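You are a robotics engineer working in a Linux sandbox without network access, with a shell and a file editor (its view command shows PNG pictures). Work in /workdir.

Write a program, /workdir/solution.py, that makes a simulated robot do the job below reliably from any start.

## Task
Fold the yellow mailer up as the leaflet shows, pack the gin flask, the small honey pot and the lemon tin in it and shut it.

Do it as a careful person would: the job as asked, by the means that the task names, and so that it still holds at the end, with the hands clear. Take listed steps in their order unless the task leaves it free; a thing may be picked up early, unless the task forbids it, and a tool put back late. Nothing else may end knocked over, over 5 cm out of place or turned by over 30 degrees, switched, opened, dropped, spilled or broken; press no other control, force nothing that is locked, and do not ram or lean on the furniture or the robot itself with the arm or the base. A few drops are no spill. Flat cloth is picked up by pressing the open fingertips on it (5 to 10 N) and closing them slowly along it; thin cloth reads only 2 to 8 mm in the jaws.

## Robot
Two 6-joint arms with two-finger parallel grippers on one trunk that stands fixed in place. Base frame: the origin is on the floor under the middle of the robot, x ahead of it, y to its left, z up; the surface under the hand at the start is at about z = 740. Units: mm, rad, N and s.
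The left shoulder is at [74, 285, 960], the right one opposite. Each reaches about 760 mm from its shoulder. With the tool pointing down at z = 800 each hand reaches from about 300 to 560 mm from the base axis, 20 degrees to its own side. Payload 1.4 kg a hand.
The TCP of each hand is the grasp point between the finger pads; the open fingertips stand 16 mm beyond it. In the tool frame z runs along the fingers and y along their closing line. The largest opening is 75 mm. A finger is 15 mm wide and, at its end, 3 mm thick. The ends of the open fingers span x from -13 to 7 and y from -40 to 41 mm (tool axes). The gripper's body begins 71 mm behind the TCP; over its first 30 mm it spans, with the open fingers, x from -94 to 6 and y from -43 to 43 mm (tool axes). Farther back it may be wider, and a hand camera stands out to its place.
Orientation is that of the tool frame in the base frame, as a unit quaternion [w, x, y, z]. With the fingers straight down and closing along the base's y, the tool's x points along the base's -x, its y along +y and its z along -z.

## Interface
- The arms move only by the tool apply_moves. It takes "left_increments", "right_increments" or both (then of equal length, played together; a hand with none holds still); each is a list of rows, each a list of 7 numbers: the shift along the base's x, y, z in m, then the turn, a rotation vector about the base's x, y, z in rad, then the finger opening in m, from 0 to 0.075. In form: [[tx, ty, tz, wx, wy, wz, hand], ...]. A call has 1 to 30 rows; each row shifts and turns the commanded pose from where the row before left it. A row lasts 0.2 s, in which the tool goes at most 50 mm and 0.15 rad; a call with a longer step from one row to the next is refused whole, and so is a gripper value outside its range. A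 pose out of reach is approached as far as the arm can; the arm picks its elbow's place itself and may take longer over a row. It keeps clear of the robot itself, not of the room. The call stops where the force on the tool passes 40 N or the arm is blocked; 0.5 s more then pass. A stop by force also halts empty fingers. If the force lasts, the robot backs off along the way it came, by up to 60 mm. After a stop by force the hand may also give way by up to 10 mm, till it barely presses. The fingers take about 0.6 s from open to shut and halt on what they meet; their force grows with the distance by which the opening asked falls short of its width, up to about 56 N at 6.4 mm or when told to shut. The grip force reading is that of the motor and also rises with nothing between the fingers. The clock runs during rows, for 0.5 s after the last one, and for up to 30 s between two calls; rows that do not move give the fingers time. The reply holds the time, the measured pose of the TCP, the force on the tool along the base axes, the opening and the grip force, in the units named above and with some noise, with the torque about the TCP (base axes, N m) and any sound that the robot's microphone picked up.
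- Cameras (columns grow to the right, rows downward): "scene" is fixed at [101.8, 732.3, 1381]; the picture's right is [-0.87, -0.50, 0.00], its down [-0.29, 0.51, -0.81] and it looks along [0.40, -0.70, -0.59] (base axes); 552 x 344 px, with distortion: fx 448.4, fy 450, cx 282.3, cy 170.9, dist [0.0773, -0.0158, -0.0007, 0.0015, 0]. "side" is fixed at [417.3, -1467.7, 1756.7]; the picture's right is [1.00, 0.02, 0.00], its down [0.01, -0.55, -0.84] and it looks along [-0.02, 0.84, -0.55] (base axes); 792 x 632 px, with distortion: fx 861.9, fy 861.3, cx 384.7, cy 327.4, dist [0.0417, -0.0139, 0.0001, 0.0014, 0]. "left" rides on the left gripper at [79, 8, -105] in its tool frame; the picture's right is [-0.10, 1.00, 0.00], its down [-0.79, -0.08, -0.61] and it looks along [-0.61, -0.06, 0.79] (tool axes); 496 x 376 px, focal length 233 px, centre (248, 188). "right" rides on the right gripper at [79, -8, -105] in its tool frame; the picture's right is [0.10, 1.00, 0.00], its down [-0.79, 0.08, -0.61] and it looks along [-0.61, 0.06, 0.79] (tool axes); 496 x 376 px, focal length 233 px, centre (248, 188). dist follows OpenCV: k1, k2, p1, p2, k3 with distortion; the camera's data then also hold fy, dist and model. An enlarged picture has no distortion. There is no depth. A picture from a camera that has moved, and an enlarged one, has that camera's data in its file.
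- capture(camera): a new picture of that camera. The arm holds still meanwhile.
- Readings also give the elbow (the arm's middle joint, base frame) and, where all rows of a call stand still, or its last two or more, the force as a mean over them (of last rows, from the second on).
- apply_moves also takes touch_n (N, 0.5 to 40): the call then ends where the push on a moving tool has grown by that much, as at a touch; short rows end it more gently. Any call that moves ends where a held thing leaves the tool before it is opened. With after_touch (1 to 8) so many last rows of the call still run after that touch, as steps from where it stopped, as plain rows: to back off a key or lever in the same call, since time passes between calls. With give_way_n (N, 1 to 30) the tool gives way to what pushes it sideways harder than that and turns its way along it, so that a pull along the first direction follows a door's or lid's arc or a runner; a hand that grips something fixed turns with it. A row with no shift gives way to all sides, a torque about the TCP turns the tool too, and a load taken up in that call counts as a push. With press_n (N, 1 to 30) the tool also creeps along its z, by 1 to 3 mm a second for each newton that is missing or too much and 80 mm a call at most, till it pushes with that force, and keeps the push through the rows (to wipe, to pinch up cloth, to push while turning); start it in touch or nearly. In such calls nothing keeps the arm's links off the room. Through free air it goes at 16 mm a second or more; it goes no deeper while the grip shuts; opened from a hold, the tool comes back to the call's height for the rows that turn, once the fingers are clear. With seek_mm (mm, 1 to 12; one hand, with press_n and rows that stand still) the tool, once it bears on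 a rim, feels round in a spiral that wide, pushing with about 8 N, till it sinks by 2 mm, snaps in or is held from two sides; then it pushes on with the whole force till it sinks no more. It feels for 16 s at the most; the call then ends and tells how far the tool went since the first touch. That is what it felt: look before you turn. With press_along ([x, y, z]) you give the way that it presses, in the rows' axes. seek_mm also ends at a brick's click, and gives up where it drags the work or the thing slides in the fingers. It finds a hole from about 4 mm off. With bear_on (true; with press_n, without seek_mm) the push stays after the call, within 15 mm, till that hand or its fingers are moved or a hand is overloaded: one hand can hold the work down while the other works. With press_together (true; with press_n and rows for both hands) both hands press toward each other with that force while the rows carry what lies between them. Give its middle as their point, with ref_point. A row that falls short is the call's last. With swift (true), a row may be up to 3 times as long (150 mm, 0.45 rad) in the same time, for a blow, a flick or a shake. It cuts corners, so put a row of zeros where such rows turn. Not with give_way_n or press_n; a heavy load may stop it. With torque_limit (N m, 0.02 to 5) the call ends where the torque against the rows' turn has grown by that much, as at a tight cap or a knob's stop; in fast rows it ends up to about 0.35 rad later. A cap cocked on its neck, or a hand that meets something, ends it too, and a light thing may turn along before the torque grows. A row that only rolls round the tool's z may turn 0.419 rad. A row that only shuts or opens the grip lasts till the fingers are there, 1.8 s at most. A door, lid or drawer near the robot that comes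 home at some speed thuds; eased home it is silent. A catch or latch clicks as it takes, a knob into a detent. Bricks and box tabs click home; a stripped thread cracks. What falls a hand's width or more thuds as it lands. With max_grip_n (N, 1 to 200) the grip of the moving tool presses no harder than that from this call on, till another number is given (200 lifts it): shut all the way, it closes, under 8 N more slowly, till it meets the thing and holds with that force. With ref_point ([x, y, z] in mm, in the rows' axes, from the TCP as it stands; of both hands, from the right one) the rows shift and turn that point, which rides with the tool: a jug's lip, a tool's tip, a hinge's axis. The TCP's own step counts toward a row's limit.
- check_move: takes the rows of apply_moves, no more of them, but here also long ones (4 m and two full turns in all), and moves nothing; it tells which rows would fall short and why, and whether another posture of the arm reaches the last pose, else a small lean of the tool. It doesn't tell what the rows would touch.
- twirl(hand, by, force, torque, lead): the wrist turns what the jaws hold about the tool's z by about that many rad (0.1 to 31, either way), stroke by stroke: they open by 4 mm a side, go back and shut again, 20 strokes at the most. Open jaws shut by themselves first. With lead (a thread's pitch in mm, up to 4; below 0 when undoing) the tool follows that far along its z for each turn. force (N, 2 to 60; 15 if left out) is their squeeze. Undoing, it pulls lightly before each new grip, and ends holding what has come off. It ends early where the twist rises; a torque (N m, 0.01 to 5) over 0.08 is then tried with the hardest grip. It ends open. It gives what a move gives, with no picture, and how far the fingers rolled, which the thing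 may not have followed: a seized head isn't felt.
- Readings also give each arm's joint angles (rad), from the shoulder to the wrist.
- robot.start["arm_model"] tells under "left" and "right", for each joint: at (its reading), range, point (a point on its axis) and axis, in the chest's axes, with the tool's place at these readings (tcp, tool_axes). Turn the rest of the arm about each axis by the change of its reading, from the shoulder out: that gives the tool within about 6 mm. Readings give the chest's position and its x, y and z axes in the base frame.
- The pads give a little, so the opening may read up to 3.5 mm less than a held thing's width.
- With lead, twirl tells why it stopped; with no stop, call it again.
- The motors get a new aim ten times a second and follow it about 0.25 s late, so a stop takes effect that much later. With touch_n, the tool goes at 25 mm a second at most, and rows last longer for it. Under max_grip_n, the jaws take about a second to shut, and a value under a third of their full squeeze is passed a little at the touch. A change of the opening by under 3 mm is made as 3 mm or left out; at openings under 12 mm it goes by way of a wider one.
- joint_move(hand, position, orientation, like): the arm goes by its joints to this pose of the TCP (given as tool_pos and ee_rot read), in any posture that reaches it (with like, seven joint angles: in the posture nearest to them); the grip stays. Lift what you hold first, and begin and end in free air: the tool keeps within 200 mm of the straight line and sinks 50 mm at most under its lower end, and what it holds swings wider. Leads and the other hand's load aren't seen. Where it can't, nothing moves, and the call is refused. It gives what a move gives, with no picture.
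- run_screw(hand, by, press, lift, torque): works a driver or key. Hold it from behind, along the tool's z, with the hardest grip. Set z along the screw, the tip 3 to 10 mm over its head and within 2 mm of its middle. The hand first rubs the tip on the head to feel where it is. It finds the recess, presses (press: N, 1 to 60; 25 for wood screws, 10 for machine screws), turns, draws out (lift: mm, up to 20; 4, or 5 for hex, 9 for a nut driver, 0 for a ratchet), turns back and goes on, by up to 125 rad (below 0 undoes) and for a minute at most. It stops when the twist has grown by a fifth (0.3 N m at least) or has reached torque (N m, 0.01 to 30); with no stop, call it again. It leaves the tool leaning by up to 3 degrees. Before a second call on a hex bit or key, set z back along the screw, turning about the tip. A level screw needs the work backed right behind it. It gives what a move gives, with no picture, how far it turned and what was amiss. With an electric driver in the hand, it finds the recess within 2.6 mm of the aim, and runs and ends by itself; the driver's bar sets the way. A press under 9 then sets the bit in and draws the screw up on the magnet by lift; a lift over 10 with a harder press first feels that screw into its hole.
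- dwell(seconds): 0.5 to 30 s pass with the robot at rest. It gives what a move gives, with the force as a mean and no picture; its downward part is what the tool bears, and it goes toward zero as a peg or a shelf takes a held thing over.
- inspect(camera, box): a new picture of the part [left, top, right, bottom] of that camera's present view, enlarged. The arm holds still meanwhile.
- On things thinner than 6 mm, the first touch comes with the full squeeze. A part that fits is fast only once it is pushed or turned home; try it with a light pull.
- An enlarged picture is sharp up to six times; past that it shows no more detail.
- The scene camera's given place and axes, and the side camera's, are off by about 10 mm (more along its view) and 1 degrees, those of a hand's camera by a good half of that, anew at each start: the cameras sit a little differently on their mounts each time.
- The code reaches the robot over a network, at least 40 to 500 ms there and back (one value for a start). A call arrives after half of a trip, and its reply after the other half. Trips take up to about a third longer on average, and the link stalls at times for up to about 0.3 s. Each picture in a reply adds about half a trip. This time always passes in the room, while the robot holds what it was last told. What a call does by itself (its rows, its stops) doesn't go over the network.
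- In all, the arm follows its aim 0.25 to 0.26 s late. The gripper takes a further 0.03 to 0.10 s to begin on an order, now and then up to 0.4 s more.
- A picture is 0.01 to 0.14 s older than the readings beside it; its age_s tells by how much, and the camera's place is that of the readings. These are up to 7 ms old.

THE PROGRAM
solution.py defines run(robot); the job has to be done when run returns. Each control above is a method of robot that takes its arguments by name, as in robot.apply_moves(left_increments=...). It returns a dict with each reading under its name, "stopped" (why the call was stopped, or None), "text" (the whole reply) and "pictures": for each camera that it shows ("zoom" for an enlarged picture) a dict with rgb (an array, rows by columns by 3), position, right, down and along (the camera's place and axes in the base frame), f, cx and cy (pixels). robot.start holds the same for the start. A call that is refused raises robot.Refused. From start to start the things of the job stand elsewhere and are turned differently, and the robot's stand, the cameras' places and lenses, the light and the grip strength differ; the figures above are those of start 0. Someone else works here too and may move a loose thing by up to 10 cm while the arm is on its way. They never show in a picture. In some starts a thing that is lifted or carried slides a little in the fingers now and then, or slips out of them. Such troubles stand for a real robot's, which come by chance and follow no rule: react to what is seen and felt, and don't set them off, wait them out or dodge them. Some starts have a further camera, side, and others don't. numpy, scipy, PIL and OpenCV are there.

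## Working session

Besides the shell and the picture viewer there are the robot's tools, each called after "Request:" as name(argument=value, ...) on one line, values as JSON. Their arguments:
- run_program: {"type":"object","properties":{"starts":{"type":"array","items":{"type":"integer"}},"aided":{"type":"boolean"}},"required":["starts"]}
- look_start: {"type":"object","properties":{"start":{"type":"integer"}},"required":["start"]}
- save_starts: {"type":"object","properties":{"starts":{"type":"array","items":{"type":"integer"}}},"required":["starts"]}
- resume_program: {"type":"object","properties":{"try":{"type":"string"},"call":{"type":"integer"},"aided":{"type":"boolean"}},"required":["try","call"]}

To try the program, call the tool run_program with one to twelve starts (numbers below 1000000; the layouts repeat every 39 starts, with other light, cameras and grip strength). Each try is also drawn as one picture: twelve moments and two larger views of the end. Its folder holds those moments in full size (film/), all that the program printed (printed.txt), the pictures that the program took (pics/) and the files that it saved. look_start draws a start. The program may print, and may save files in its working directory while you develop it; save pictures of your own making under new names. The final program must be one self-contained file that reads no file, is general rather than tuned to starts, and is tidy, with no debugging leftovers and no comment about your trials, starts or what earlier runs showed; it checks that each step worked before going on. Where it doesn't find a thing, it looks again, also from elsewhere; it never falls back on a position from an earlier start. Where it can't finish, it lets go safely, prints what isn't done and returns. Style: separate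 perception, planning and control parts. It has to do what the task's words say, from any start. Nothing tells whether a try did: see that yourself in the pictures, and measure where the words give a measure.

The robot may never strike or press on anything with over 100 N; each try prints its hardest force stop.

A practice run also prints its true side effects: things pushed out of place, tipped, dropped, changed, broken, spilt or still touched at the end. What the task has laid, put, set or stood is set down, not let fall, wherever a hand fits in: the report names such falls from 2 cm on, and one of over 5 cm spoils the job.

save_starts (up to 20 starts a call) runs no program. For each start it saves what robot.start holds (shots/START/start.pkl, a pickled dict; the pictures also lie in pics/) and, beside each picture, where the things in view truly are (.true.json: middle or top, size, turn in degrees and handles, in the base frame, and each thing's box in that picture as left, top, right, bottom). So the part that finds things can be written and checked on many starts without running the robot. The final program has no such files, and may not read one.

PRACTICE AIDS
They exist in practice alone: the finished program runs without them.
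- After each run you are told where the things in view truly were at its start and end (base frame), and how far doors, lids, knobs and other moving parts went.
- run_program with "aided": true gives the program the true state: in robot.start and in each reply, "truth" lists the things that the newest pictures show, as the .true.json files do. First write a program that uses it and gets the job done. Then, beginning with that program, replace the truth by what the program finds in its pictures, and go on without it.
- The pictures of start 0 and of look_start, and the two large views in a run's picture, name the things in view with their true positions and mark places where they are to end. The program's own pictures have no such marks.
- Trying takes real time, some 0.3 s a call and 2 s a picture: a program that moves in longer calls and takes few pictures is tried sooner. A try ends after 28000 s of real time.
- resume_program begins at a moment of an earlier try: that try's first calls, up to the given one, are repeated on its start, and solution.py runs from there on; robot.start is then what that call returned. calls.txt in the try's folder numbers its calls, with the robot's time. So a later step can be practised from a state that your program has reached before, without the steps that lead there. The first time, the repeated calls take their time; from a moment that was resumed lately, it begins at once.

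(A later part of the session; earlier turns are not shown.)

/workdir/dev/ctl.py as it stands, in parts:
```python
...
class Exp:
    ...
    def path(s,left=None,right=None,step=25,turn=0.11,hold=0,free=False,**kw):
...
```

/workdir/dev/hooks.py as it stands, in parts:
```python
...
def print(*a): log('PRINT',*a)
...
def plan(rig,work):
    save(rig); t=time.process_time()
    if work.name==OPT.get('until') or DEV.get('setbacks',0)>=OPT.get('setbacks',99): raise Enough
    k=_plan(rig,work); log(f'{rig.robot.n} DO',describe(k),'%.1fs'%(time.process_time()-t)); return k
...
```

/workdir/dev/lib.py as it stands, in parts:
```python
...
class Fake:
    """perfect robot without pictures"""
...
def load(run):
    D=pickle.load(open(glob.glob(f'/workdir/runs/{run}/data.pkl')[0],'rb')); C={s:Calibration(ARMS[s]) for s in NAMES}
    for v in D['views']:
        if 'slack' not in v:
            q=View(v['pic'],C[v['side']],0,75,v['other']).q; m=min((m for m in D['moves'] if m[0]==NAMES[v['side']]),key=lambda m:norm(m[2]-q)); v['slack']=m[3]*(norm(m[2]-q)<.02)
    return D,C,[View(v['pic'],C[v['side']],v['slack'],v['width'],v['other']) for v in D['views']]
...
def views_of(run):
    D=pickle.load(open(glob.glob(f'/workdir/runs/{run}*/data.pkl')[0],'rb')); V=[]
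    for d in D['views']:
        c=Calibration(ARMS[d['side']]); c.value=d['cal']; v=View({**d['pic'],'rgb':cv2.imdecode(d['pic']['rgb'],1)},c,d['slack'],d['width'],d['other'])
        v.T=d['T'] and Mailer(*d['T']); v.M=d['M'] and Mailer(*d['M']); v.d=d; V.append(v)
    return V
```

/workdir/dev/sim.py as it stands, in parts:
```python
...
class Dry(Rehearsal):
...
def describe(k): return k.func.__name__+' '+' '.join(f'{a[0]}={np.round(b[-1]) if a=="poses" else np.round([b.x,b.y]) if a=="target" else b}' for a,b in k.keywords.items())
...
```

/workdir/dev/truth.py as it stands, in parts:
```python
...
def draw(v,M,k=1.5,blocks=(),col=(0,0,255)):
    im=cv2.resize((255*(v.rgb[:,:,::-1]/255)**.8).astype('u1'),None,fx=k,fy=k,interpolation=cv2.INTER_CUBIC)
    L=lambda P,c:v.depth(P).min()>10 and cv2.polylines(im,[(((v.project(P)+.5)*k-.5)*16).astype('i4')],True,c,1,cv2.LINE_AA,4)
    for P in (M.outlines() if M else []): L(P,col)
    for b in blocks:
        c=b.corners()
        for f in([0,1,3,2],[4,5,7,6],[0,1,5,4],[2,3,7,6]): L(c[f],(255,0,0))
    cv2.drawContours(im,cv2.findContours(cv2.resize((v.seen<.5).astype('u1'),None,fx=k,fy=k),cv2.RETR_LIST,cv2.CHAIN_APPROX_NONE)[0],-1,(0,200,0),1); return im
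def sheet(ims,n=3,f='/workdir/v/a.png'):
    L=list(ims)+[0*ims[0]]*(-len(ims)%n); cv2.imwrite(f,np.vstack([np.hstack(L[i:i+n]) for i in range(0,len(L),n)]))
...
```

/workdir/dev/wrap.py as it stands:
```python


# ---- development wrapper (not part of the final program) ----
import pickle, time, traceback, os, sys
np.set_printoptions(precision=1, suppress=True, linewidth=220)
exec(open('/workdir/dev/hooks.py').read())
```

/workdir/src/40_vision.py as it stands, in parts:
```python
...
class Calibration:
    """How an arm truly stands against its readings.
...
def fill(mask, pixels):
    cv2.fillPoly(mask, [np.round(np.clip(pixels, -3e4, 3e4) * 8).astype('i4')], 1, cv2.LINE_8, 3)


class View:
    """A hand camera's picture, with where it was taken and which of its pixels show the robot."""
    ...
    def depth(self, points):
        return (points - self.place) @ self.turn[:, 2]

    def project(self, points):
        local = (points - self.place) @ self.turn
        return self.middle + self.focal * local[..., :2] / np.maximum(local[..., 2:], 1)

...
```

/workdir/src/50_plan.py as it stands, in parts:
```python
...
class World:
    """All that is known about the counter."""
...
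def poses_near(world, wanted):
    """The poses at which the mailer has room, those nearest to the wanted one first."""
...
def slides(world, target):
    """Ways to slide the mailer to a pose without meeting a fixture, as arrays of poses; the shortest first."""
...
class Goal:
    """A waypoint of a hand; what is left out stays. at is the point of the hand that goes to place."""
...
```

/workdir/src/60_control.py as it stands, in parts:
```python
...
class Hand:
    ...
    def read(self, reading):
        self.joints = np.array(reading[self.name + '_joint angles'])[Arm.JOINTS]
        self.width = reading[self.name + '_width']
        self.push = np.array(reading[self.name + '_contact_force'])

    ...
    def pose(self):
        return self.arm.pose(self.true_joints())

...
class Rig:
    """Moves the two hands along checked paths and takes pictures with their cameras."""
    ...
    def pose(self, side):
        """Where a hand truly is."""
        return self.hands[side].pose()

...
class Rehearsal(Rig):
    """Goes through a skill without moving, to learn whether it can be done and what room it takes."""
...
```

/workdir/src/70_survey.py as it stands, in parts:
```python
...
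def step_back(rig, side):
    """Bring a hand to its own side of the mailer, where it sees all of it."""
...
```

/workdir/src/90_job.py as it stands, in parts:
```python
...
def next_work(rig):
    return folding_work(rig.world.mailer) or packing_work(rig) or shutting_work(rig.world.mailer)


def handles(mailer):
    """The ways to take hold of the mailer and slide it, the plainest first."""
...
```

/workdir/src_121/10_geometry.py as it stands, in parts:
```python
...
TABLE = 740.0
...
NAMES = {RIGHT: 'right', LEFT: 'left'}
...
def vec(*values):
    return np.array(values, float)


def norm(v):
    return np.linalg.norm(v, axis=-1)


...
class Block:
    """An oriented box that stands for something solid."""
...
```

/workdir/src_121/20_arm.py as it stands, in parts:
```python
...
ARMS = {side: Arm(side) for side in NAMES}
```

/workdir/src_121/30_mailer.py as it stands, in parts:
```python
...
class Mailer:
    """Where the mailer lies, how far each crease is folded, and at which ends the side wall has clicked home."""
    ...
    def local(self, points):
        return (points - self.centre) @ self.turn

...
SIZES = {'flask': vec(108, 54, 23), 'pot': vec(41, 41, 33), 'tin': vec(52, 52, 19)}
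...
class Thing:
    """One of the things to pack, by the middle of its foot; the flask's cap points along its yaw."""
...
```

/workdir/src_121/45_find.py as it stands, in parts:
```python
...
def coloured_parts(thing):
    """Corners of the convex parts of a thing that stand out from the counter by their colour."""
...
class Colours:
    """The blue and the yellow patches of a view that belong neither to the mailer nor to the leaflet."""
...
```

```bash
cd /workdir; cat > dev/st.py <<'E'
exec(open('/workdir/dev/sim.py').read().split("if __name__")[0])
def saved(run,n=None):
    fs=sorted(glob.glob(f'/workdir/runs/{run}/s*.pkl'),key=lambda f:int(f.split('/s')[-1][:-4]))
    d=pickle.load(open(fs[0] if n is None else fs[-1] if n<0 else f'/workdir/runs/{run}/s{n}.pkl','rb')); rig=Rig(Fake(0))
    rig.world=World(Mailer(*d['mailer']),{t['name']:Thing(**t) for t in d['things']},[Block(**b) for b in d['fixtures']],d['counter'],d['done'])
    for s,(a,g,c) in d['hands'].items(): h=rig.hands[s]; vars(h).update(a); h.goal=Goal(**g); h.calibration.value,h.calibration.information=c
    return Dry(rig)
def why(r,sk,pose=None,things=()):
    try: sk(Rehearsal(r,pose,things)); return 'ok'
    except Infeasible as e: return str(e)[-24:]+' '+'<'.join(f.name[:10] for f in traceback.extract_tb(e.__traceback__)[1:4])
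def finish(r,name,verbose=False):
    out=[]; t0=time.time()
    for i in range(60):
        try:
            for s in NAMES: step_back(r,s)
            w=next_work(r)
            if not w: break
            sk=plan(r,w); out.append(describe(sk)); sk(r)
        except Setback as e: out.append('FAIL '+w.name+': '+str(e)+' '+'<'.join(f.name[:10] for f in traceback.extract_tb(e.__traceback__)[1:4])); break
    print(name,'cpu %.0f'%(time.time()-t0),'n',len(out),'sl',sum('slide' in o for o in out),'pk',sum('park' in o for o in out),r.world.mailer.pose.round(),out[-1] if out and ('FAIL' in out[-1] or 's=1 s=35 t=14' not in out[-1]) else '',flush=True)
    if verbose: print('\n'.join('   '+o for o in out))
if __name__=='__main__' and len(sys.argv)>2:
    for run in sys.argv[2:]:
        run,*n=run.split(':'); finish(saved(run,*map(int,n)),run,sys.argv[1]=='v')
E
cat > /tmp/a.py <<'E'
exec(open('/workdir/dev/st.py').read())
r=saved('129_start46',-1); w=next_work(r); print(w.name,len(w.ways),r.world.things,r.world.counter)
for t in list(poses_near(r.world,vec(*w.pose)))[:60:12]: print(t,[why(r,k,t,w.things) for k in w.ways][:2])
t=next(poses_near(r.world,vec(*w.pose))); P=list(itertools.islice(slides(r.world,t),4)); print(len(P))
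for p in P[:1]: print(p[[0,len(p)//2,-1]].round(),[why(r,partial(h,poses=p)) for h in handles(r.world.mailer)][:4])
E
OMP_NUM_THREADS=1 python3 /tmp/a.py 2>&1 | cut -c1-400; sed -n '/^def pose_gap/,/^def grasp_of/p' src/50_plan.py
```

```text
pack the pot 1 {'pot': Thing(name='pot', x=np.float64(621.7952157169044), y=np.float64(-293.6137137251633), yaw=np.float64(172.91281208985274), floor=740.0), 'tin': Thing(name='tin', x=np.float64(601.1327520800376), y=np.float64(-266.27181034139204), yaw=np.float64(140.59804200140778), floor=740.0)} (np.float64(245.0), np.float64(788.0), np.float64(-606.0), np.float64(546.0))
[ 395.    0. -120.] [' right hand cannot reach pack_round<pick<move']
[ 395.   50. -120.] [' right hand cannot reach pack_round<pick<move']
[ 415.    0. -110.] [' right hand cannot reach pack_round<pick<move']
[ 375.   25. -130.] [' right hand cannot reach pack_round<pick<move']
[ 355.  -50. -120.] [' right hand cannot reach pack_round<pick<move']
4
[[390.  -1. 309.]
 [393.  -1. 275.]
 [395.   0. 240.]] ['obot with its right hand slide_by_s<release<move', 'e left hand cannot reach slide_by_s<pinch_side<approach', 'e left hand cannot reach slide_by_s<pinch_side<approach', 'e right hand has no room slide_by_s<pinch_side<approach']
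def pose_gap(a, b):
    """How far apart two poses of the mailer are, roughly in mm at its rim."""
    return norm(a[..., :2] - b[..., :2]) + 3 * np.abs(wrap(a[..., 2] - b[..., 2]))


def pose_line(a, b):
    """Poses that lead from a to b."""
    change = np.r_[b[:2] - a[:2], wrap(b[2] - a[2])]
    return a + change * np.linspace(0, 1, int(pose_gap(a, b) / 22) + 2)[1:, None]


def placed(points, poses):
    """Points of the mailer's frame, at each of these poses."""
    return points @ np.swapaxes(about(Z, poses[:, 2]), 1, 2) + (poses * [1, 1, 0] + (TABLE + CARD / 2) * Z)[:, None]


def pose_room(world, poses):
    """The room that the mailer, folded as it is, has at each pose: to the fixtures and on the counter."""
    corners = np.vstack([np.vstack([o, (o + np.roll(o, 1, 0)) / 2]) for o in world.mailer.at(0, 0, 0).outlines()])
    rim = placed(corners - (TABLE + CARD / 2) * Z, poses)
    support = placed(PANELS['base'][3], poses)[..., 0].min(1) - world.counter[0] + 25
    return np.minimum(clearance(rim, 0, world.fixtures + [TRUNK]), support)


def poses_near(world, wanted):
    """The poses at which the mailer has room, those nearest to the wanted one first."""
    offsets = np.array(list(itertools.product(range(-60, 101, 20), range(-200, 121, 25), range(-40, 41, 10))), float)
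    poses = wanted + offsets
    poses = poses[np.argsort(pose_gap(poses, wanted) + 0.5 * np.abs(offsets[:, 0]))]
    for chunk in np.array_split(poses, 16):
        yield from chunk[pose_room(world, chunk) > 14]


def slides(world, target):
    """Ways to slide the mailer to a pose without meeting a fixture, as arrays of poses; the shortest first."""
    start = world.mailer.pose
    least = min(6, pose_room(world, start[None])[0] - 1)
    middle = pose_line(start, target)
    middle = middle[len(middle) // 2]
    stops = [middle + offset for offset in itertools.product(range(-120, 81, 40), range(-160, 161, 40), (-30, 0, 30))]
    stops += [np.r_[start[:2], target[2]], np.r_[target[:2], start[2]]]
    stops.sort(key=lambda stop: pose_gap(start, stop) + pose_gap(stop, target))
    for legs in [[target]] + [[stop, target] for stop in stops]:
        poses = np.vstack([pose_line(a, b) for a, b in zip([start] + legs, legs)])
        if pose_room(world, poses).min() >= least:
            yield poses


def grasp_of(thing, yaw, pitch):
```

```bash
cd /workdir; for d in runs/129_start*; do grep SURVEY $d/log.txt | sed "s/.*\] flask/${d#*_start} flask/; s/\.//g" | cut -c1-100; done; python3 - <<'E'
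exec(open('/workdir/dev/lib.py').read())
for run in ('44','46','49','50'):
    D=pickle.load(open(f'/workdir/runs/129_start{run}/data.pkl','rb')); last=None
    for i,v in enumerate(D['views']):
        if v['who'].startswith('spot'): 
            print(run,i,v['n'],v['who'][:34],{n:(np.round(v['things'][n][:2]).tolist(),np.round(v['tt'][n][:2]).tolist()) for n in v['things'] if n in v['tt'] and norm(vec(*v['things'][n][:2])-v['tt'][n][:2])>8})
E
```

```text
44 flask:[291 248]e2 pot:[ 258 -362]e1 tin:[ 329 -468]e3
45 flask:[239 335]e2 pot:[ 243 -405]e2 tin:[ 371 -294]e2
46 flask:[469 210]e4 pot:[ 622 -292]e2 tin:[ 507 -384]e1
49 flask:[289 468]e2 pot:[ 409 -203]e2 tin:[ 387 -280]e2
50 flask:[366 243]e4 pot:[ 563 -383]e1 tin:[ 424 -264]e2
52 flask:[412 278]e4 pot:[ 340 -228]e2 tin:[ 478 -353]e3
53 flask:[386 427]e2 pot:[ 271 -233]e1 tin:[ 587 -111]e0
54 flask:[339 391]e3 pot:[ 309 -321]e2 tin:[ 382 -198]e2
55 flask:[399 210]e4 pot:[ 388 -302]e2 tin:[ 299 -420]e3
56 flask:[344 404]e3 pot:[ 455 -313]e3 tin:[ 516 -193]e2
57 flask:[403 315]e6 pot:[ 510 -335]e2 tin:[ 344 -349]e2
59 flask:[359 194]e3 pot:[ 376 -362]e2 tin:[ 289 -450]e2
```

```bash
cd /workdir; python3 - <<'E'
exec(open('/workdir/dev/lib.py').read())
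for run in ('44','46','49','50'):
    D=pickle.load(open(f'/workdir/runs/129_start{run}/data.pkl','rb')); last={}
    for i,v in enumerate(D['views']):
        now={n:tuple(np.round(v['things'][n][:2]).astype(int).tolist()) if n in v['things'] else None for n in SIZES}
        ch={n:(now[n],np.round(v['tt'][n][:2]).astype(int).tolist() if n in v['tt'] else '') for n in now if now[n]!=last.get(n,0)}; last=now
        if i>22 and (ch or 'pick' in v['who']): print(run,i,v['n'],v['who'][:12],*[f'{n}{a}{b}'.replace(' ','') for n,(a,b) in ch.items()],end=' | ')
    print()
E
```

```text
44 86 391 pick:1927<pa | 44 87 400 take_stock:1 flaskNone[292,249] | 44 93 411 sweep_counte pot(256,-365)[257,-362] tin(328,-472)[329,-471] | 44 97 420 pick:1927<pa flask(290,248)[292,249] pot(257,-364)[257,-362] tin(328,-471)[329,-471] | 44 98 429 take_stock:1 flaskNone[292,249] | 44 104 441 pick:1927<pa flask(291,249)[292,249] pot(256,-364)[257,-362] tin(327,-472)[329,-471] | 44 105 449 stow:2236<pa flaskNone[398,-15] | 44 115 497 pick:1927<pa | 44 116 505 stow:2236<pa potNone[356,-15] | 44 119 525 pick:1927<pa | 44 120 533 stow:2236<pa tinNone[393,45] | 
46 24 66 sweep_counte tinNone[505,-384] | 46 28 76 pinch_ear:20 flask(466,213)[465,212] pot(621,-292)[623,-294] tin(504,-384)[505,-384] | 46 32 90 sweep_counte tinNone[505,-384] | 46 36 100 pinch_ear:20 flask(466,212)[465,212] pot(623,-293)[623,-294] tin(505,-384)[505,-384] | 46 40 114 sweep_counte tinNone[505,-384] | 46 44 122 pick:1927<pa flask(467,212)[465,212] pot(622,-291)[623,-294] tin(505,-384)[505,-384] | 46 45 136 take_stock:1 flask(380,375)[372,377] | 46 47 139 sweep_counte tinNone[505,-384] | 46 51 147 sweep_counte flaskNone[372,377] pot(622,-292)[623,-294] tin(505,-384)[505,-384] | 46 55 157 pinch_ear:20 flask(371,375)[372,377]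 pot(619,-290)[623,-294] | 46 59 170 sweep_counte tinNone[505,-384] | 46 63 178 sweep_counte flaskNone[372,377] pot(620,-294)[623,-294] tin(505,-383)[505,-384] | 46 67 187 press_base:1 flask(371,374)[372,377] pot(622,-294)[623,-294] tin(504,-384)[505,-384] | 46 71 205 sweep_counte tinNone[505,-384] | 46 75 214 press_base:1 flask(375,371)[372,377] pot(621,-294)[623,-294] tin(504,-384)[505,-384] | 46 79 235 sweep_counte tinNone[505,-384] | 46 83 244 press_base:1 flask(375,372)[372,377] pot(621,-295)[623,-294] tin(505,-385)[505,-384] | 46 87 262 sweep_counte tinNone[505,-384] | 46 91 270 sweep_counte flaskNone[372,377] pot(622,-294)[623,-294] tin(505,-385)[505,-384] | 46 95 279 press_base:1 flask(371,374)[372,377] pot(621,-293)[623,-294] | 46 99 294 sweep_counte tinNone[505,-384] | 46 103 302 sweep_counte flaskNone[372,377] pot(622,-293)[623,-294] tin(505,-385)[505,-384] | 46 107 311 press_base:1 flask(369,375)[372,377] pot(622,-294)[623,-294] tin(505,-386)[505,-384] | 46 111 326 sweep_counte tinNone[505,-384] | 46 115 334 sweep_counte flaskNone[372,377] tin(505,-385)[505,-384] | 46 119 343 pinch_ear:20 flask(370,374)[372,377] pot(621,-294)[623,-294] | 46 124 367 sweep_counte tinNone[505,-384] | 46 128 375 sweep_counte flaskNone[372,377] pot(617,-289)[623,-294] tin(506,-385)[505,-384] | 46 132 384 pinch_ear:20 flask(369,375)[372,377] pot(621,-294)[623,-294] tin(505,-385)[505,-384] | 46 141 451 sweep_counte tinNone[505,-384] | 46 145 461 pinch_side:2 flask(374,374)[372,377] pot(618,-297)[623,-294] tin(502,-387)[505,-384] | 46 149 476 sweep_counte tinNone[505,-384] | 46 153 484 sweep_counte flaskNone[372,377] pot(618,-296)[623,-294] tin(504,-386)[505,-384] | 46 157 493 pinch_side:2 flask(372,374)[372,377] pot(620,-295)[623,-294] tin(505,-386)[505,-384] | 46 163 542 sweep_counte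 tinNone[505,-384] | 46 167 550 sweep_counte flaskNone[372,377] pot(619,-294)[623,-294] tin(505,-385)[505,-384] | 46 171 560 pinch_side:2 flask(370,374)[372,377] pot(620,-294)[623,-294] tin(504,-385)[505,-384] | 46 175 574 sweep_counte tinNone[505,-384] | 46 179 582 sweep_counte flaskNone[372,377] pot(620,-293)[623,-294] tin(506,-385)[505,-384] | 46 183 591 pick:1927<pa flask(368,375)[372,377] pot(616,-285)[623,-294] | 46 184 599 stow:2236<pa flaskNone[370,14] | 46 187 616 sweep_counte tinNone[505,-384] | 46 191 625 make_room:22 pot(621,-293)[623,-294] tin(506,-385)[505,-384] | 46 194 636 sweep_counte tinNone[505,-384] | 46 198 649 take_stock:1 pot(622,-294)[623,-294] tin(601,-266)[505,-384] | 
49 24 67 sweep_counte potNone[408,-206] tinNone[386,-281] | 49 28 75 pick:1927<pa flask(288,466)[288,470] pot(409,-206)[408,-206] tin(388,-281)[386,-281] | 49 29 89 take_stock:1 pot(380,-400)[376,-400] | 49 31 92 sweep_counte potNone[376,-400] tinNone[386,-281] | 49 35 102 pinch_ear:20 flask(288,467)[288,470] pot(378,-401)[376,-400] tin(388,-281)[386,-281] | 49 64 227 pick:1927<pa | 49 65 239 take_stock:1 tin(480,-375)[477,-376] | 49 67 242 sweep_counte tinNone[477,-376] | 49 71 251 pinch_ear:20 flask(287,468)[288,470] pot(484,-375)[376,-400] tin(381,-404)[477,-376] | 49 80 319 sweep_counte potNone[376,-400] | 49 84 328 pinch_side:2 flask(288,469)[288,470] pot(477,-373)[376,-400] tin(381,-405)[477,-376] | 49 90 374 sweep_counte potNone[376,-400] | 49 94 384 pinch_side:2 flask(287,471)[288,470] pot(488,-377)[376,-400] tin(382,-404)[477,-376] | 49 98 397 sweep_counte potNone[376,-400] | 49 102 407 pick:1927<pa flask(288,471)[288,470] pot(480,-374)[376,-400] tin(384,-406)[477,-376] | 49 103 416 stow:2236<pa flaskNone[375,9] | 49 106 433 sweep_counte potNone[376,-400] | 49 110 442 make_room:22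 pot(379,-401)[376,-400] tin(482,-375)[477,-376] | 49 113 453 sweep_counte tinNone[477,-376] | 49 117 462 pinch_side:2 pot(488,-376)[376,-400] tin(384,-405)[477,-376] | 49 121 477 pick:1927<pa | 49 122 486 take_stock:1 potNone[376,-400] | 49 128 498 pick:1927<pa pot(488,-376)[376,-400] tin(383,-405)[477,-376] | 49 129 507 take_stock:1 potNone[376,-400] | 49 135 519 pick:1927<pa pot(488,-377)[376,-400] | 49 136 528 take_stock:1 potNone[376,-400] | 49 142 541 pick:1927<pa pot(380,-401)[376,-400] tin(482,-375)[477,-376] | 49 143 549 stow:2236<pa potNone[385,43] | 49 146 566 pick:1927<pa | 49 147 575 stow:2236<pa tinNone[351,-20] | 
50 23 68 sweep_counte tinNone[423,-265] | 50 27 76 sweep_counte flaskNone[371,379] pot(562,-383)[562,-384] tin(424,-265)[423,-265] | 50 31 85 press_base:1 flask(373,376)[371,379] pot(562,-382)[562,-384] tin(423,-263)[423,-265] | 50 35 102 sweep_counte tinNone[423,-265] | 50 39 110 sweep_counte flaskNone[371,379] pot(562,-383)[562,-384] tin(424,-266)[423,-265] | 50 43 118 pick:1927<pa flask(371,376)[371,379] pot(562,-384)[562,-384] tin(423,-265)[423,-265] | 50 44 129 take_stock:1 tin(380,-375)[375,-377] | 50 50 148 sweep_counte potNone[562,-384] | 50 54 156 sweep_counte flaskNone[371,379] pot(562,-383)[562,-384] tin(376,-375)[375,-377] | 50 58 165 press_base:1 flask(371,376)[371,379] tin(375,-376)[375,-377] | 50 62 182 sweep_counte potNone[562,-384] | 50 66 190 sweep_counte flaskNone[371,379] pot(562,-384)[562,-384] tin(376,-376)[375,-377] | 50 70 198 press_base:1 flask(366,374)[371,379] pot(562,-383)[562,-384] tin(375,-376)[375,-377] | 50 74 215 sweep_counte potNone[562,-384] | 50 78 223 sweep_counte flaskNone[371,379] pot(562,-385)[562,-384] tin(376,-376)[375,-377] | 50 82 231 press_base:1 flask(370,376)[371,379] pot(563,-384)[562,-384] tin(374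,-377)[375,-377] | 50 86 251 sweep_counte potNone[562,-384] | 50 90 259 sweep_counte flaskNone[371,379] pot(562,-384)[562,-384] tin(375,-376)[375,-377] | 50 94 267 sweep_counte pot(561,-383)[562,-384] tin(374,-377)[375,-377] | 50 98 276 press_base:1 flask(373,379)[371,379] pot(378,-379)[562,-384] tin(564,-387)[375,-377] | 50 102 297 sweep_counte potNone[562,-384] | 50 106 305 sweep_counte flaskNone[371,379] pot(562,-385)[562,-384] tin(375,-376)[375,-377] | 50 110 314 press_base:1 flask(371,378)[371,379] pot(562,-383)[562,-384] tin(374,-376)[375,-377] | 50 114 332 sweep_counte potNone[562,-384] | 50 118 340 sweep_counte flaskNone[371,379] pot(563,-383)[562,-384] tin(376,-376)[375,-377] | 50 122 348 press_base:1 flask(372,377)[371,379] pot(562,-383)[562,-384] tin(374,-376)[375,-377] | 50 126 364 sweep_counte potNone[562,-384] | 50 130 372 sweep_counte flaskNone[371,379] pot(563,-385)[562,-384] tin(376,-376)[375,-377] | 50 134 381 pinch_ear:20 flask(372,377)[371,379] pot(562,-383)[562,-384] tin(374,-376)[375,-377] | 50 141 423 sweep_counte potNone[562,-384] | 50 145 431 sweep_counte flaskNone[371,379] pot(562,-383)[562,-384] tin(376,-375)[375,-377] | 50 149 440 pinch_ear:20 flask(372,375)[371,379] pot(561,-382)[562,-384] tin(374,-376)[375,-377] | 50 172 595 sweep_counte potNone[562,-384] | 50 176 604 pick:1927<pa flask(374,377)[369,326] pot(561,-383)[562,-384] tin(375,-375)[375,-377] | 50 177 613 take_stock:1 flask(371,324)[368,284] | 50 179 616 sweep_counte potNone[562,-384] | 50 183 624 sweep_counte flask(368,284)[368,284] pot(562,-383)[562,-384] tinNone[375,-377] | 50 187 633 pick:1927<pa flask(367,284)[368,284] pot(561,-382)[562,-384] tin(374,-375)[375,-377] | 50 188 642 stow:2236<pa flaskNone[372,12] | 50 191 659 sweep_counte potNone[562,-384] | 50 195 667 sweep_counte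 pot(560,-382)[562,-384] tinNone[375,-377] | 50 199 676 make_room:22 tin(374,-376)[375,-377] | 50 202 688 sweep_counte potNone[562,-384] | 50 206 697 pinch_side:2 pot(562,-384)[562,-384] tin(375,-375)[375,-377] | 50 210 713 pick:1927<pa | 50 211 721 stow:2236<pa potNone[387,42] | 50 214 741 pick:1927<pa | 50 215 751 stow:2236<pa tinNone[354,-21] | 
```

```bash
cd /workdir; sed -n '31,60p' dev/lib.py | cut -c1-200; cat > /tmp/a.py <<'E'
exec(open('/workdir/dev/lib.py').read())
ims=[]
for run,i in (('44',86),('44',104),('46',22),('46',197),('49',121),('50',21)):
    V=views_of('129_start'+run)[i]; im=draw(V,None,1)
    for n,t in V.d['tt'].items():
        p=V.project(vec(t[0],t[1],TABLE+10)); cv2.circle(im,tuple(np.round(p).astype(int).tolist()),22,(255,0,0),1)
    ims.append(im)
sheet(ims,3)
E
python3 /tmp/a.py
```

```text
    for v,a in zip(V,n): v.nudge=a; v.aim(); v.mask()
    return D,V,M,(lambda p:M.centre+about(Z,M.yaw-T.yaw)@(vec(*p)-T.centre)),M.yaw-T.yaw
def views_of(run):
    D=pickle.load(open(glob.glob(f'/workdir/runs/{run}*/data.pkl')[0],'rb')); V=[]
    for d in D['views']:
        c=Calibration(ARMS[d['side']]); c.value=d['cal']; v=View({**d['pic'],'rgb':cv2.imdecode(d['pic']['rgb'],1)},c,d['slack'],d['width'],d['other'])
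        v.T=d['T'] and Mailer(*d['T']); v.M=d['M'] and Mailer(*d['M']); v.d=d; V.append(v)
    return V
```

View /workdir/v/a.png

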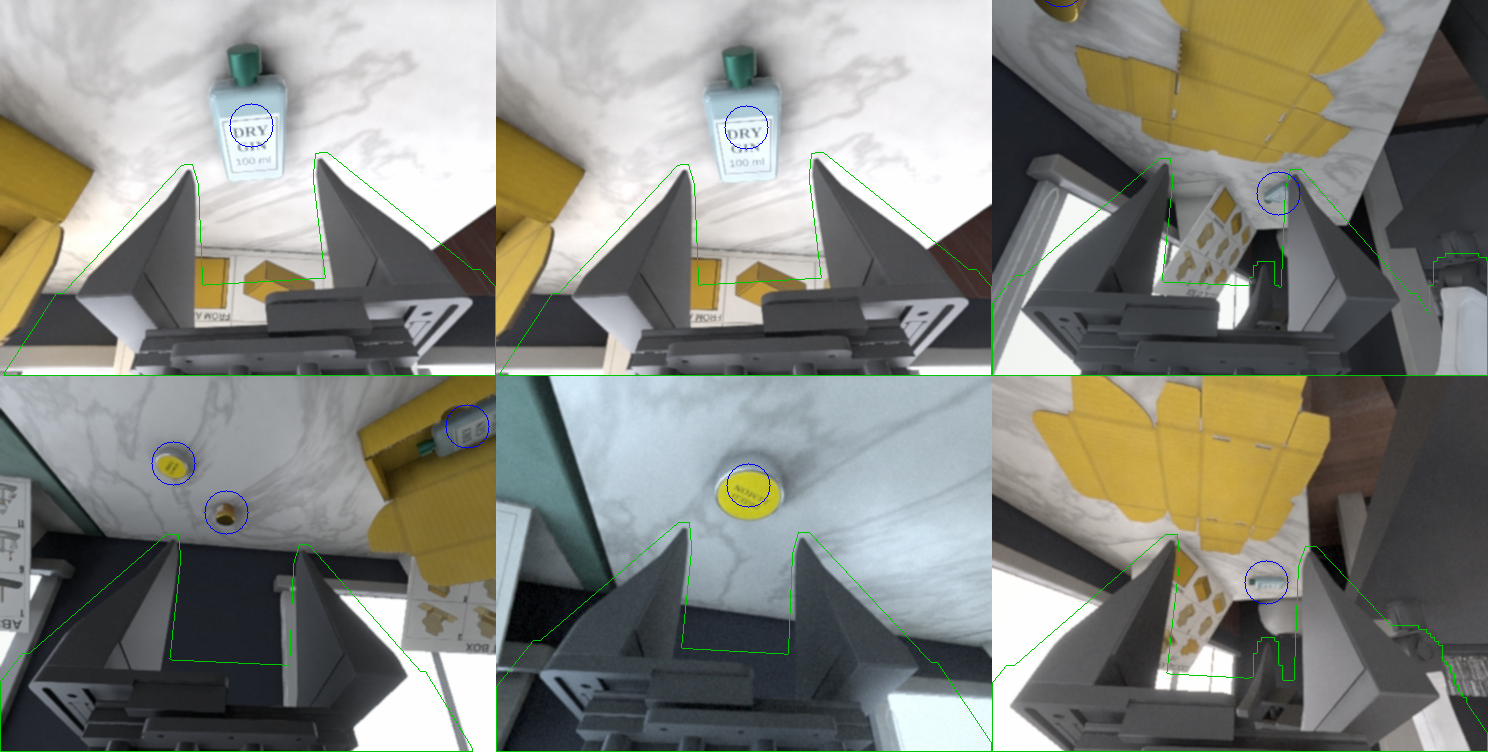

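```bash
cd /workdir; sed -n '/^class View/,/def aim/p' src/40_vision.py | head -32; cat > dev/th.py <<'E'
exec(open('/workdir/dev/lib.py').read())
import os
def gather():
    out=[]
    for run in sorted(glob.glob('/workdir/runs/12[49]_*')):
        D=pickle.load(open(run+'/data.pkl','rb')); W=D['world']; n=collections.Counter(); keep=[]
        for i,d in enumerate(D['views']):
            kind=d['who'][:4]
            if i>20 and d['T'] and kind in('swee','pick','take'):
                n[kind]+=1
                if kind=='pick' or kind=='swee' and n[kind]<=12 or kind=='take' and (n[kind]-1)//2%4==0: keep.append((i,d))
        out.append((run.split('start')[-1],W['fixtures'],W['counter'],keep))
    pickle.dump(out,open('/workdir/dev/th.pkl','wb'))
if not os.path.exists('/workdir/dev/th.pkl'): gather()
def cases():
    for run,fx,counter,keep in pickle.load(open('/workdir/dev/th.pkl','rb')):
        for i,d in keep:
            c=Calibration(ARMS[d['side']]); c.value=d['cal']; v=View({**d['pic'],'rgb':cv2.imdecode(d['pic']['rgb'],1)},c,d['slack'],d['width'],d['other']); v.d=d
            w=World(Mailer(*d['M']),{},[Block(**b) for b in fx],counter); T=Mailer(*d['T'])
            true={n:Thing(n,t[0],t[1],t[3]) for n,t in d['tt'].items() if not all(np.abs(T.local(vec(*t[:3]))[:2])<(90,54))}
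            yield run,i,d['who'][:4],v,w,true
if __name__=='__main__':
    H=collections.defaultdict(list)
    for run,i,kind,v,w,true in cases():
        C=Colours(v,w); plain=(C.open>0)&(v.light>60)
        if plain.sum()<500: continue
        rgb=v.rgb/np.median(v.rgb[plain],0)
        for n,t in true.items():
            if v.depth(t.foot)<60 or v.depth(t.foot)>520: continue
            m=np.zeros(v.light.shape,'u1'); fill(m,cv2.convexHull(v.project(coloured_parts(t)[0]).astype('f4'))[:,0]); a=(m>0)&(C.open>0)
            if a.sum()<0.9*m.sum() or m.sum()<100: continue
            r,g,b=rgb[a].T; mx=rgb[a].max(1)+.06
            if n=='flask': H[n].append(np.percentile(((g+b)/2-r)/mx,[50,75]).tolist()+np.percentile(((g+b)/2-r)[...]*0+np.percentile((((rgb[...,1]+rgb[...,2])/2-rgb[...,0])/(rgb.max(2)+.06))[plain],90),[50]).tolist())
            else:
                y=(r-b)/mx>.25
                if y.sum()>20: H[n].append([np.median(((r-g)/(r-b+1e-6))[y]),y.mean()])
    for n,h in H.items(): print(n,len(h),[np.percentile(np.array(h)[:,k],[0,2,10,50,90,98,100]).round(2).tolist() for k in range(len(h[0]))])
E
OMP_NUM_THREADS=1 timeout 500 python3 dev/th.py
```

```text
class View:
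    """A hand camera's picture, with where it was taken and which of its pixels show the robot."""

    def __init__(self, picture, calibration, slack, width, obstacles):
        self.calibration, self.width = calibration, width
        self.focal, self.middle = picture['f'], vec(picture['cx'], picture['cy']) - 0.5
        place, mount = calibration.arm.camera
        turn = axes(picture['along'], np.asarray(picture['right'])) @ mount.T
        self.q = calibration.arm.solve(picture['position'] - turn @ place, turn)[0] - calibration.PLAY * slack
        self.nudge = np.zeros(6)
        self.aim()
        self.rgb = cv2.GaussianBlur(picture['rgb'].astype('f4'), (0, 0), 0.7)
        red, green, blue = self.rgb.transpose(2, 0, 1)
        self.light = (red + green) / 2
        self.tint = np.minimum(red, 1.15 * green) - blue
        self.yellow = self.tint / (np.maximum(red, green) + 12)
        self.obstacles = obstacles
        self.mask()

    def aim(self):
tin 108 [[0.08, 0.12, 0.12, 0.13, 0.16, 0.18, 0.19], [0.22, 0.72, 0.86, 0.93, 0.99, 1.0, 1.0]]
flask 92 [[0.05, 0.08, 0.09, 0.1, 0.11, 0.12, 0.15], [0.11, 0.12, 0.13, 0.15, 0.17, 0.17, 0.18], [0.0, 0.01, 0.01, 0.01, 0.02, 0.05, 0.07]]
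pot 88 [[0.1, 0.19, 0.21, 0.26, 0.29, 0.52, 0.53], [0.39, 0.59, 0.69, 0.83, 0.93, 0.96, 0.97]]
```

```bash
cd /workdir && wc -l src/*.py && cat build.sh && cat dev/opt.py && cat src/80_lid.py
```

```text
   116 src/10_geometry.py
   112 src/20_arm.py
   164 src/30_mailer.py
   382 src/40_vision.py
    57 src/42_track.py
   149 src/45_find.py
   393 src/50_plan.py
   435 src/60_control.py
   105 src/70_survey.py
    51 src/72_things.py
    96 src/74_flat.py
   162 src/76_walls.py
    62 src/78_pack.py
   146 src/80_lid.py
   220 src/90_job.py
  2650 total
#!/bin/bash
cd /workdir; cat src/*.py > solution.py
[ "$1" = final ] || cat dev/wrap.py >> solution.py
python3 -c "import ast;ast.parse(open('solution.py').read())"
dict(cheat=0,setbacks=4,freeze=0,looks=0,resume=['129'],trace=('grip_tuck','lower_lid','tuck_in'),until='x')


# ======================================================================================
# Skills: creasing the wings and the tuck flap, and shutting the lid
# ======================================================================================

TUCK_HELD, RELEASE_ANGLE = 122, 75


def pinch_wing(stance):
    def aim():
        return on_wing(stance.angle('wing'), stance.angle('lid'), max(12, stance.angle('wing')), width=40)

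    stance.approach(lambda: aim().back(50), {'wing': 5})
    stance.move(aim(), step=12)
    stance.pinch(0.8, 5.5, 'a wing')
    stance.expect({'wing': max(12, stance.angle('wing'))})


def twist_wings(rig):
    """Crease both wings at once, so that the twists cancel and the tray stays put."""
    stances = Stance(rig, RIGHT), Stance(rig, LEFT)
    for stance in stances:
        pinch_wing(stance)
    together(rig, {stance: [on_wing(fold, stance.angle('lid')) for fold, in between([[stance.angle('wing')], [88], [55]], (6, 3))]
                   for stance in stances}, step=8)
    for stance in stances:
        stance.release(26, 45)
        stance.expect({'wing': 43})


def fold_wing(rig, side):
    """Squeeze a creased wing against the lid, so far that it springs back to stand just past square."""
    worker, holder = Stance(rig, side), Stance(rig, -side)
    pinch_side(holder)
    holder.move(Goal(force=-5 * Z))

    def aim():
        return round_wing(worker.angle('wing') - 13, worker.angle('lid'), 12)

    worker.approach(lambda: aim().moved(38 * X), {'wing': 5}, 2, exact=False)
    worker.move(aim(), free=True)
    rig.settle(side)
    start, lid = worker.angle('wing'), worker.angle('lid')
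    worker.move(*[round_wing(fold, lid, np.interp(fold, (125, 165), (14, CARD / 2)),
                             force=-np.interp(fold, (45, 90, 135, 165), (0, 2.5, 2.5, 1)) * X)
                  for fold in np.linspace(start, 165, 9)], step=8)
    worker.pinch(2.8, 14, 'the folded wing')
    worker.move(*[round_wing(fold, lid, 6, force=NO_FORCE) for fold in (160, 140, 120, 100)],
                round_wing(80, lid, 8).moved(40 * X), step=10)
    worker.expect({'wing': 92})
    holder.release(30, 45)


def twist_tuck(rig, side):
    """Crease the tuck flap, while the other hand steadies the lid by a wing."""
    worker, holder = Stance(rig, side), Stance(rig, -side)
    pinch_wing(holder)

    def aim():
        return on_tuck(worker.angle('tuck'), worker.angle('lid'), max(22, worker.angle('tuck')), width=50)

    worker.approach(lambda: aim().moved((0, -8, 35)), shift=2)
    worker.move(aim(), step=12)
    worker.pinch(0.8, 5.5, 'the tuck flap')
    keys = (45, -3), (70, -8), (96, -14), (78, -7), (60, 0)
    together(rig, {worker: [on_tuck(*key) for key in keys], holder: [on_wing(holder.angle('wing'), lid) for _, lid in keys]}, step=8)
    worker.release(50, 45)
    worker.expect({'tuck': 44, 'lid': 0})
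    holder.release(26, 45)


def pinch_wing_square(stance):
    """Set a wing square: farther out it lands on the side wall, farther in the tuck flap lands on it."""
    def aim():
        return on_wing(92.5, stance.angle('lid'), at=(104, 160), slant=76, width=36)

    stance.approach(lambda: aim().back(55))
    stance.move(aim(), step=12)
    stance.pinch(0.8, 5.5, 'a wing')


def grip_tuck(worker, slant, tilt, midway):
    """Fold the tuck flap past square and hold it so against the lid; midway is done when it stands nearly square.

    Creased any further, it would not spring against the front wall, and it is that which keeps the lid shut.
    """
    def aim():
        return round_tuck(min(90, worker.angle('tuck')) - 18, worker.angle('lid'), 16, slant, 0)

    def steps(*folds):
        return [(round_tuck(fold, lid, np.interp(fold, (90, 120), (12, 5)), slant, np.interp(fold, (70, 120), (0, tilt))), way)
                for fold in np.linspace(*folds)]

    worker.approach(lambda: aim().back(35), {'tuck': 5, 'lid': 4}, 2, exact=False)
    worker.move(aim(), free=True)
    worker.rig.settle(worker.side)
    start, lid = min(worker.angle('tuck'), 80), worker.angle('lid')
    way = unit(about(X, lid) @ vec(0, 0.3, -1))
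    force = worker.follow(steps(start, 86, int((86 - start) / 13) + 2), most=8)
    worker.expect({'tuck': 80})
    midway()
    force = worker.follow(steps(96, TUCK_HELD - 8, 3), force, most=9)
    worker.move(round_tuck(TUCK_HELD, lid, CARD / 2, slant, tilt, force=0.7 * force * way), step=4, hold=2)
    worker.expect({'tuck': TUCK_HELD})


def lower_lid(worker, slant, tilt):
    """Swing the lid down in stages, until the held tuck flap is behind the front wall."""
    start = worker.angle('lid')
    stages = [start] + [lid for lid in (20, 34, 46, 56, 66) if lid > start + 5] + [RELEASE_ANGLE]
    for begin, end in zip(stages, stages[1:]):
        worker.move(*[round_tuck(TUCK_HELD, lid, CARD / 2, slant, np.interp(lid, (start, start + 20), (tilt, 26)),
                                 force=about(X, lid) @ vec(0, -1.5, -np.interp(lid, (20, 55), (4, 0))))
                      for lid in np.linspace(begin, end, 4)[1:]], step=6, hold=1)
        worker.expect({'lid': end})
        worker.rig.require(worker.lag()[2] > -12, 'a wing caught on a side wall')


def tuck_in(worker, slant):
    """Keep the lid down with the rear finger while the front one lets the tuck flap go, and press the lid home."""
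    for keys in (((76, 42, 35, 3), (77, 52, 44, 3.5), (78, 62, 56, 3.5)), ((82, 70, 60, 4), (86, 78, 60, 4)), ((90, 84, 60, 6), (92, 86, 60, 10))):
        worker.move(*[behind_lid(lid, 184, CARD / 2, slant, tilt, width, force=-weight * Z) for lid, tilt, width, weight in keys], step=5, hold=2)
    worker.move(behind_lid(90, 184, CARD / 2, slant, 86, 60, force=NO_FORCE), behind_lid(90, 184, 50, slant, 86, 60), step=10)
    worker.expect({'lid': 90, 'tuck': 90})


def shut_lid(rig, side, slant, tilt):
    """Set the wings square, take the lid with the tuck flap folded in, and lower it home."""
    worker, holder = Stance(rig, side), Stance(rig, -side)
    pinch_wing_square(worker)
    worker.release(20, 55)
    pinch_wing_square(holder)
    grip_tuck(worker, slant, tilt, partial(holder.release, 20, 55))
    rest(rig, -side)
    lower_lid(worker, slant, tilt)
    tuck_in(worker, slant)


def press_lid(rig, side):
    """Press home a lid that stands ajar with its tuck flap inside."""
    presser = Stance(rig, side)
    presser.approach(lambda: on_lid(min(90, presser.angle('lid')), 35), {'lid': 5}, 2)
    presser.move(*[on_lid(lid, weight=weight) for lid, weight in ((78, 3), (85, 5), (90, 7), (92, 12))], step=5, hold=3)
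    presser.move(on_lid(90), on_lid(90, 50), step=10)
    presser.expect({'lid': 90, 'tuck': 90})
```

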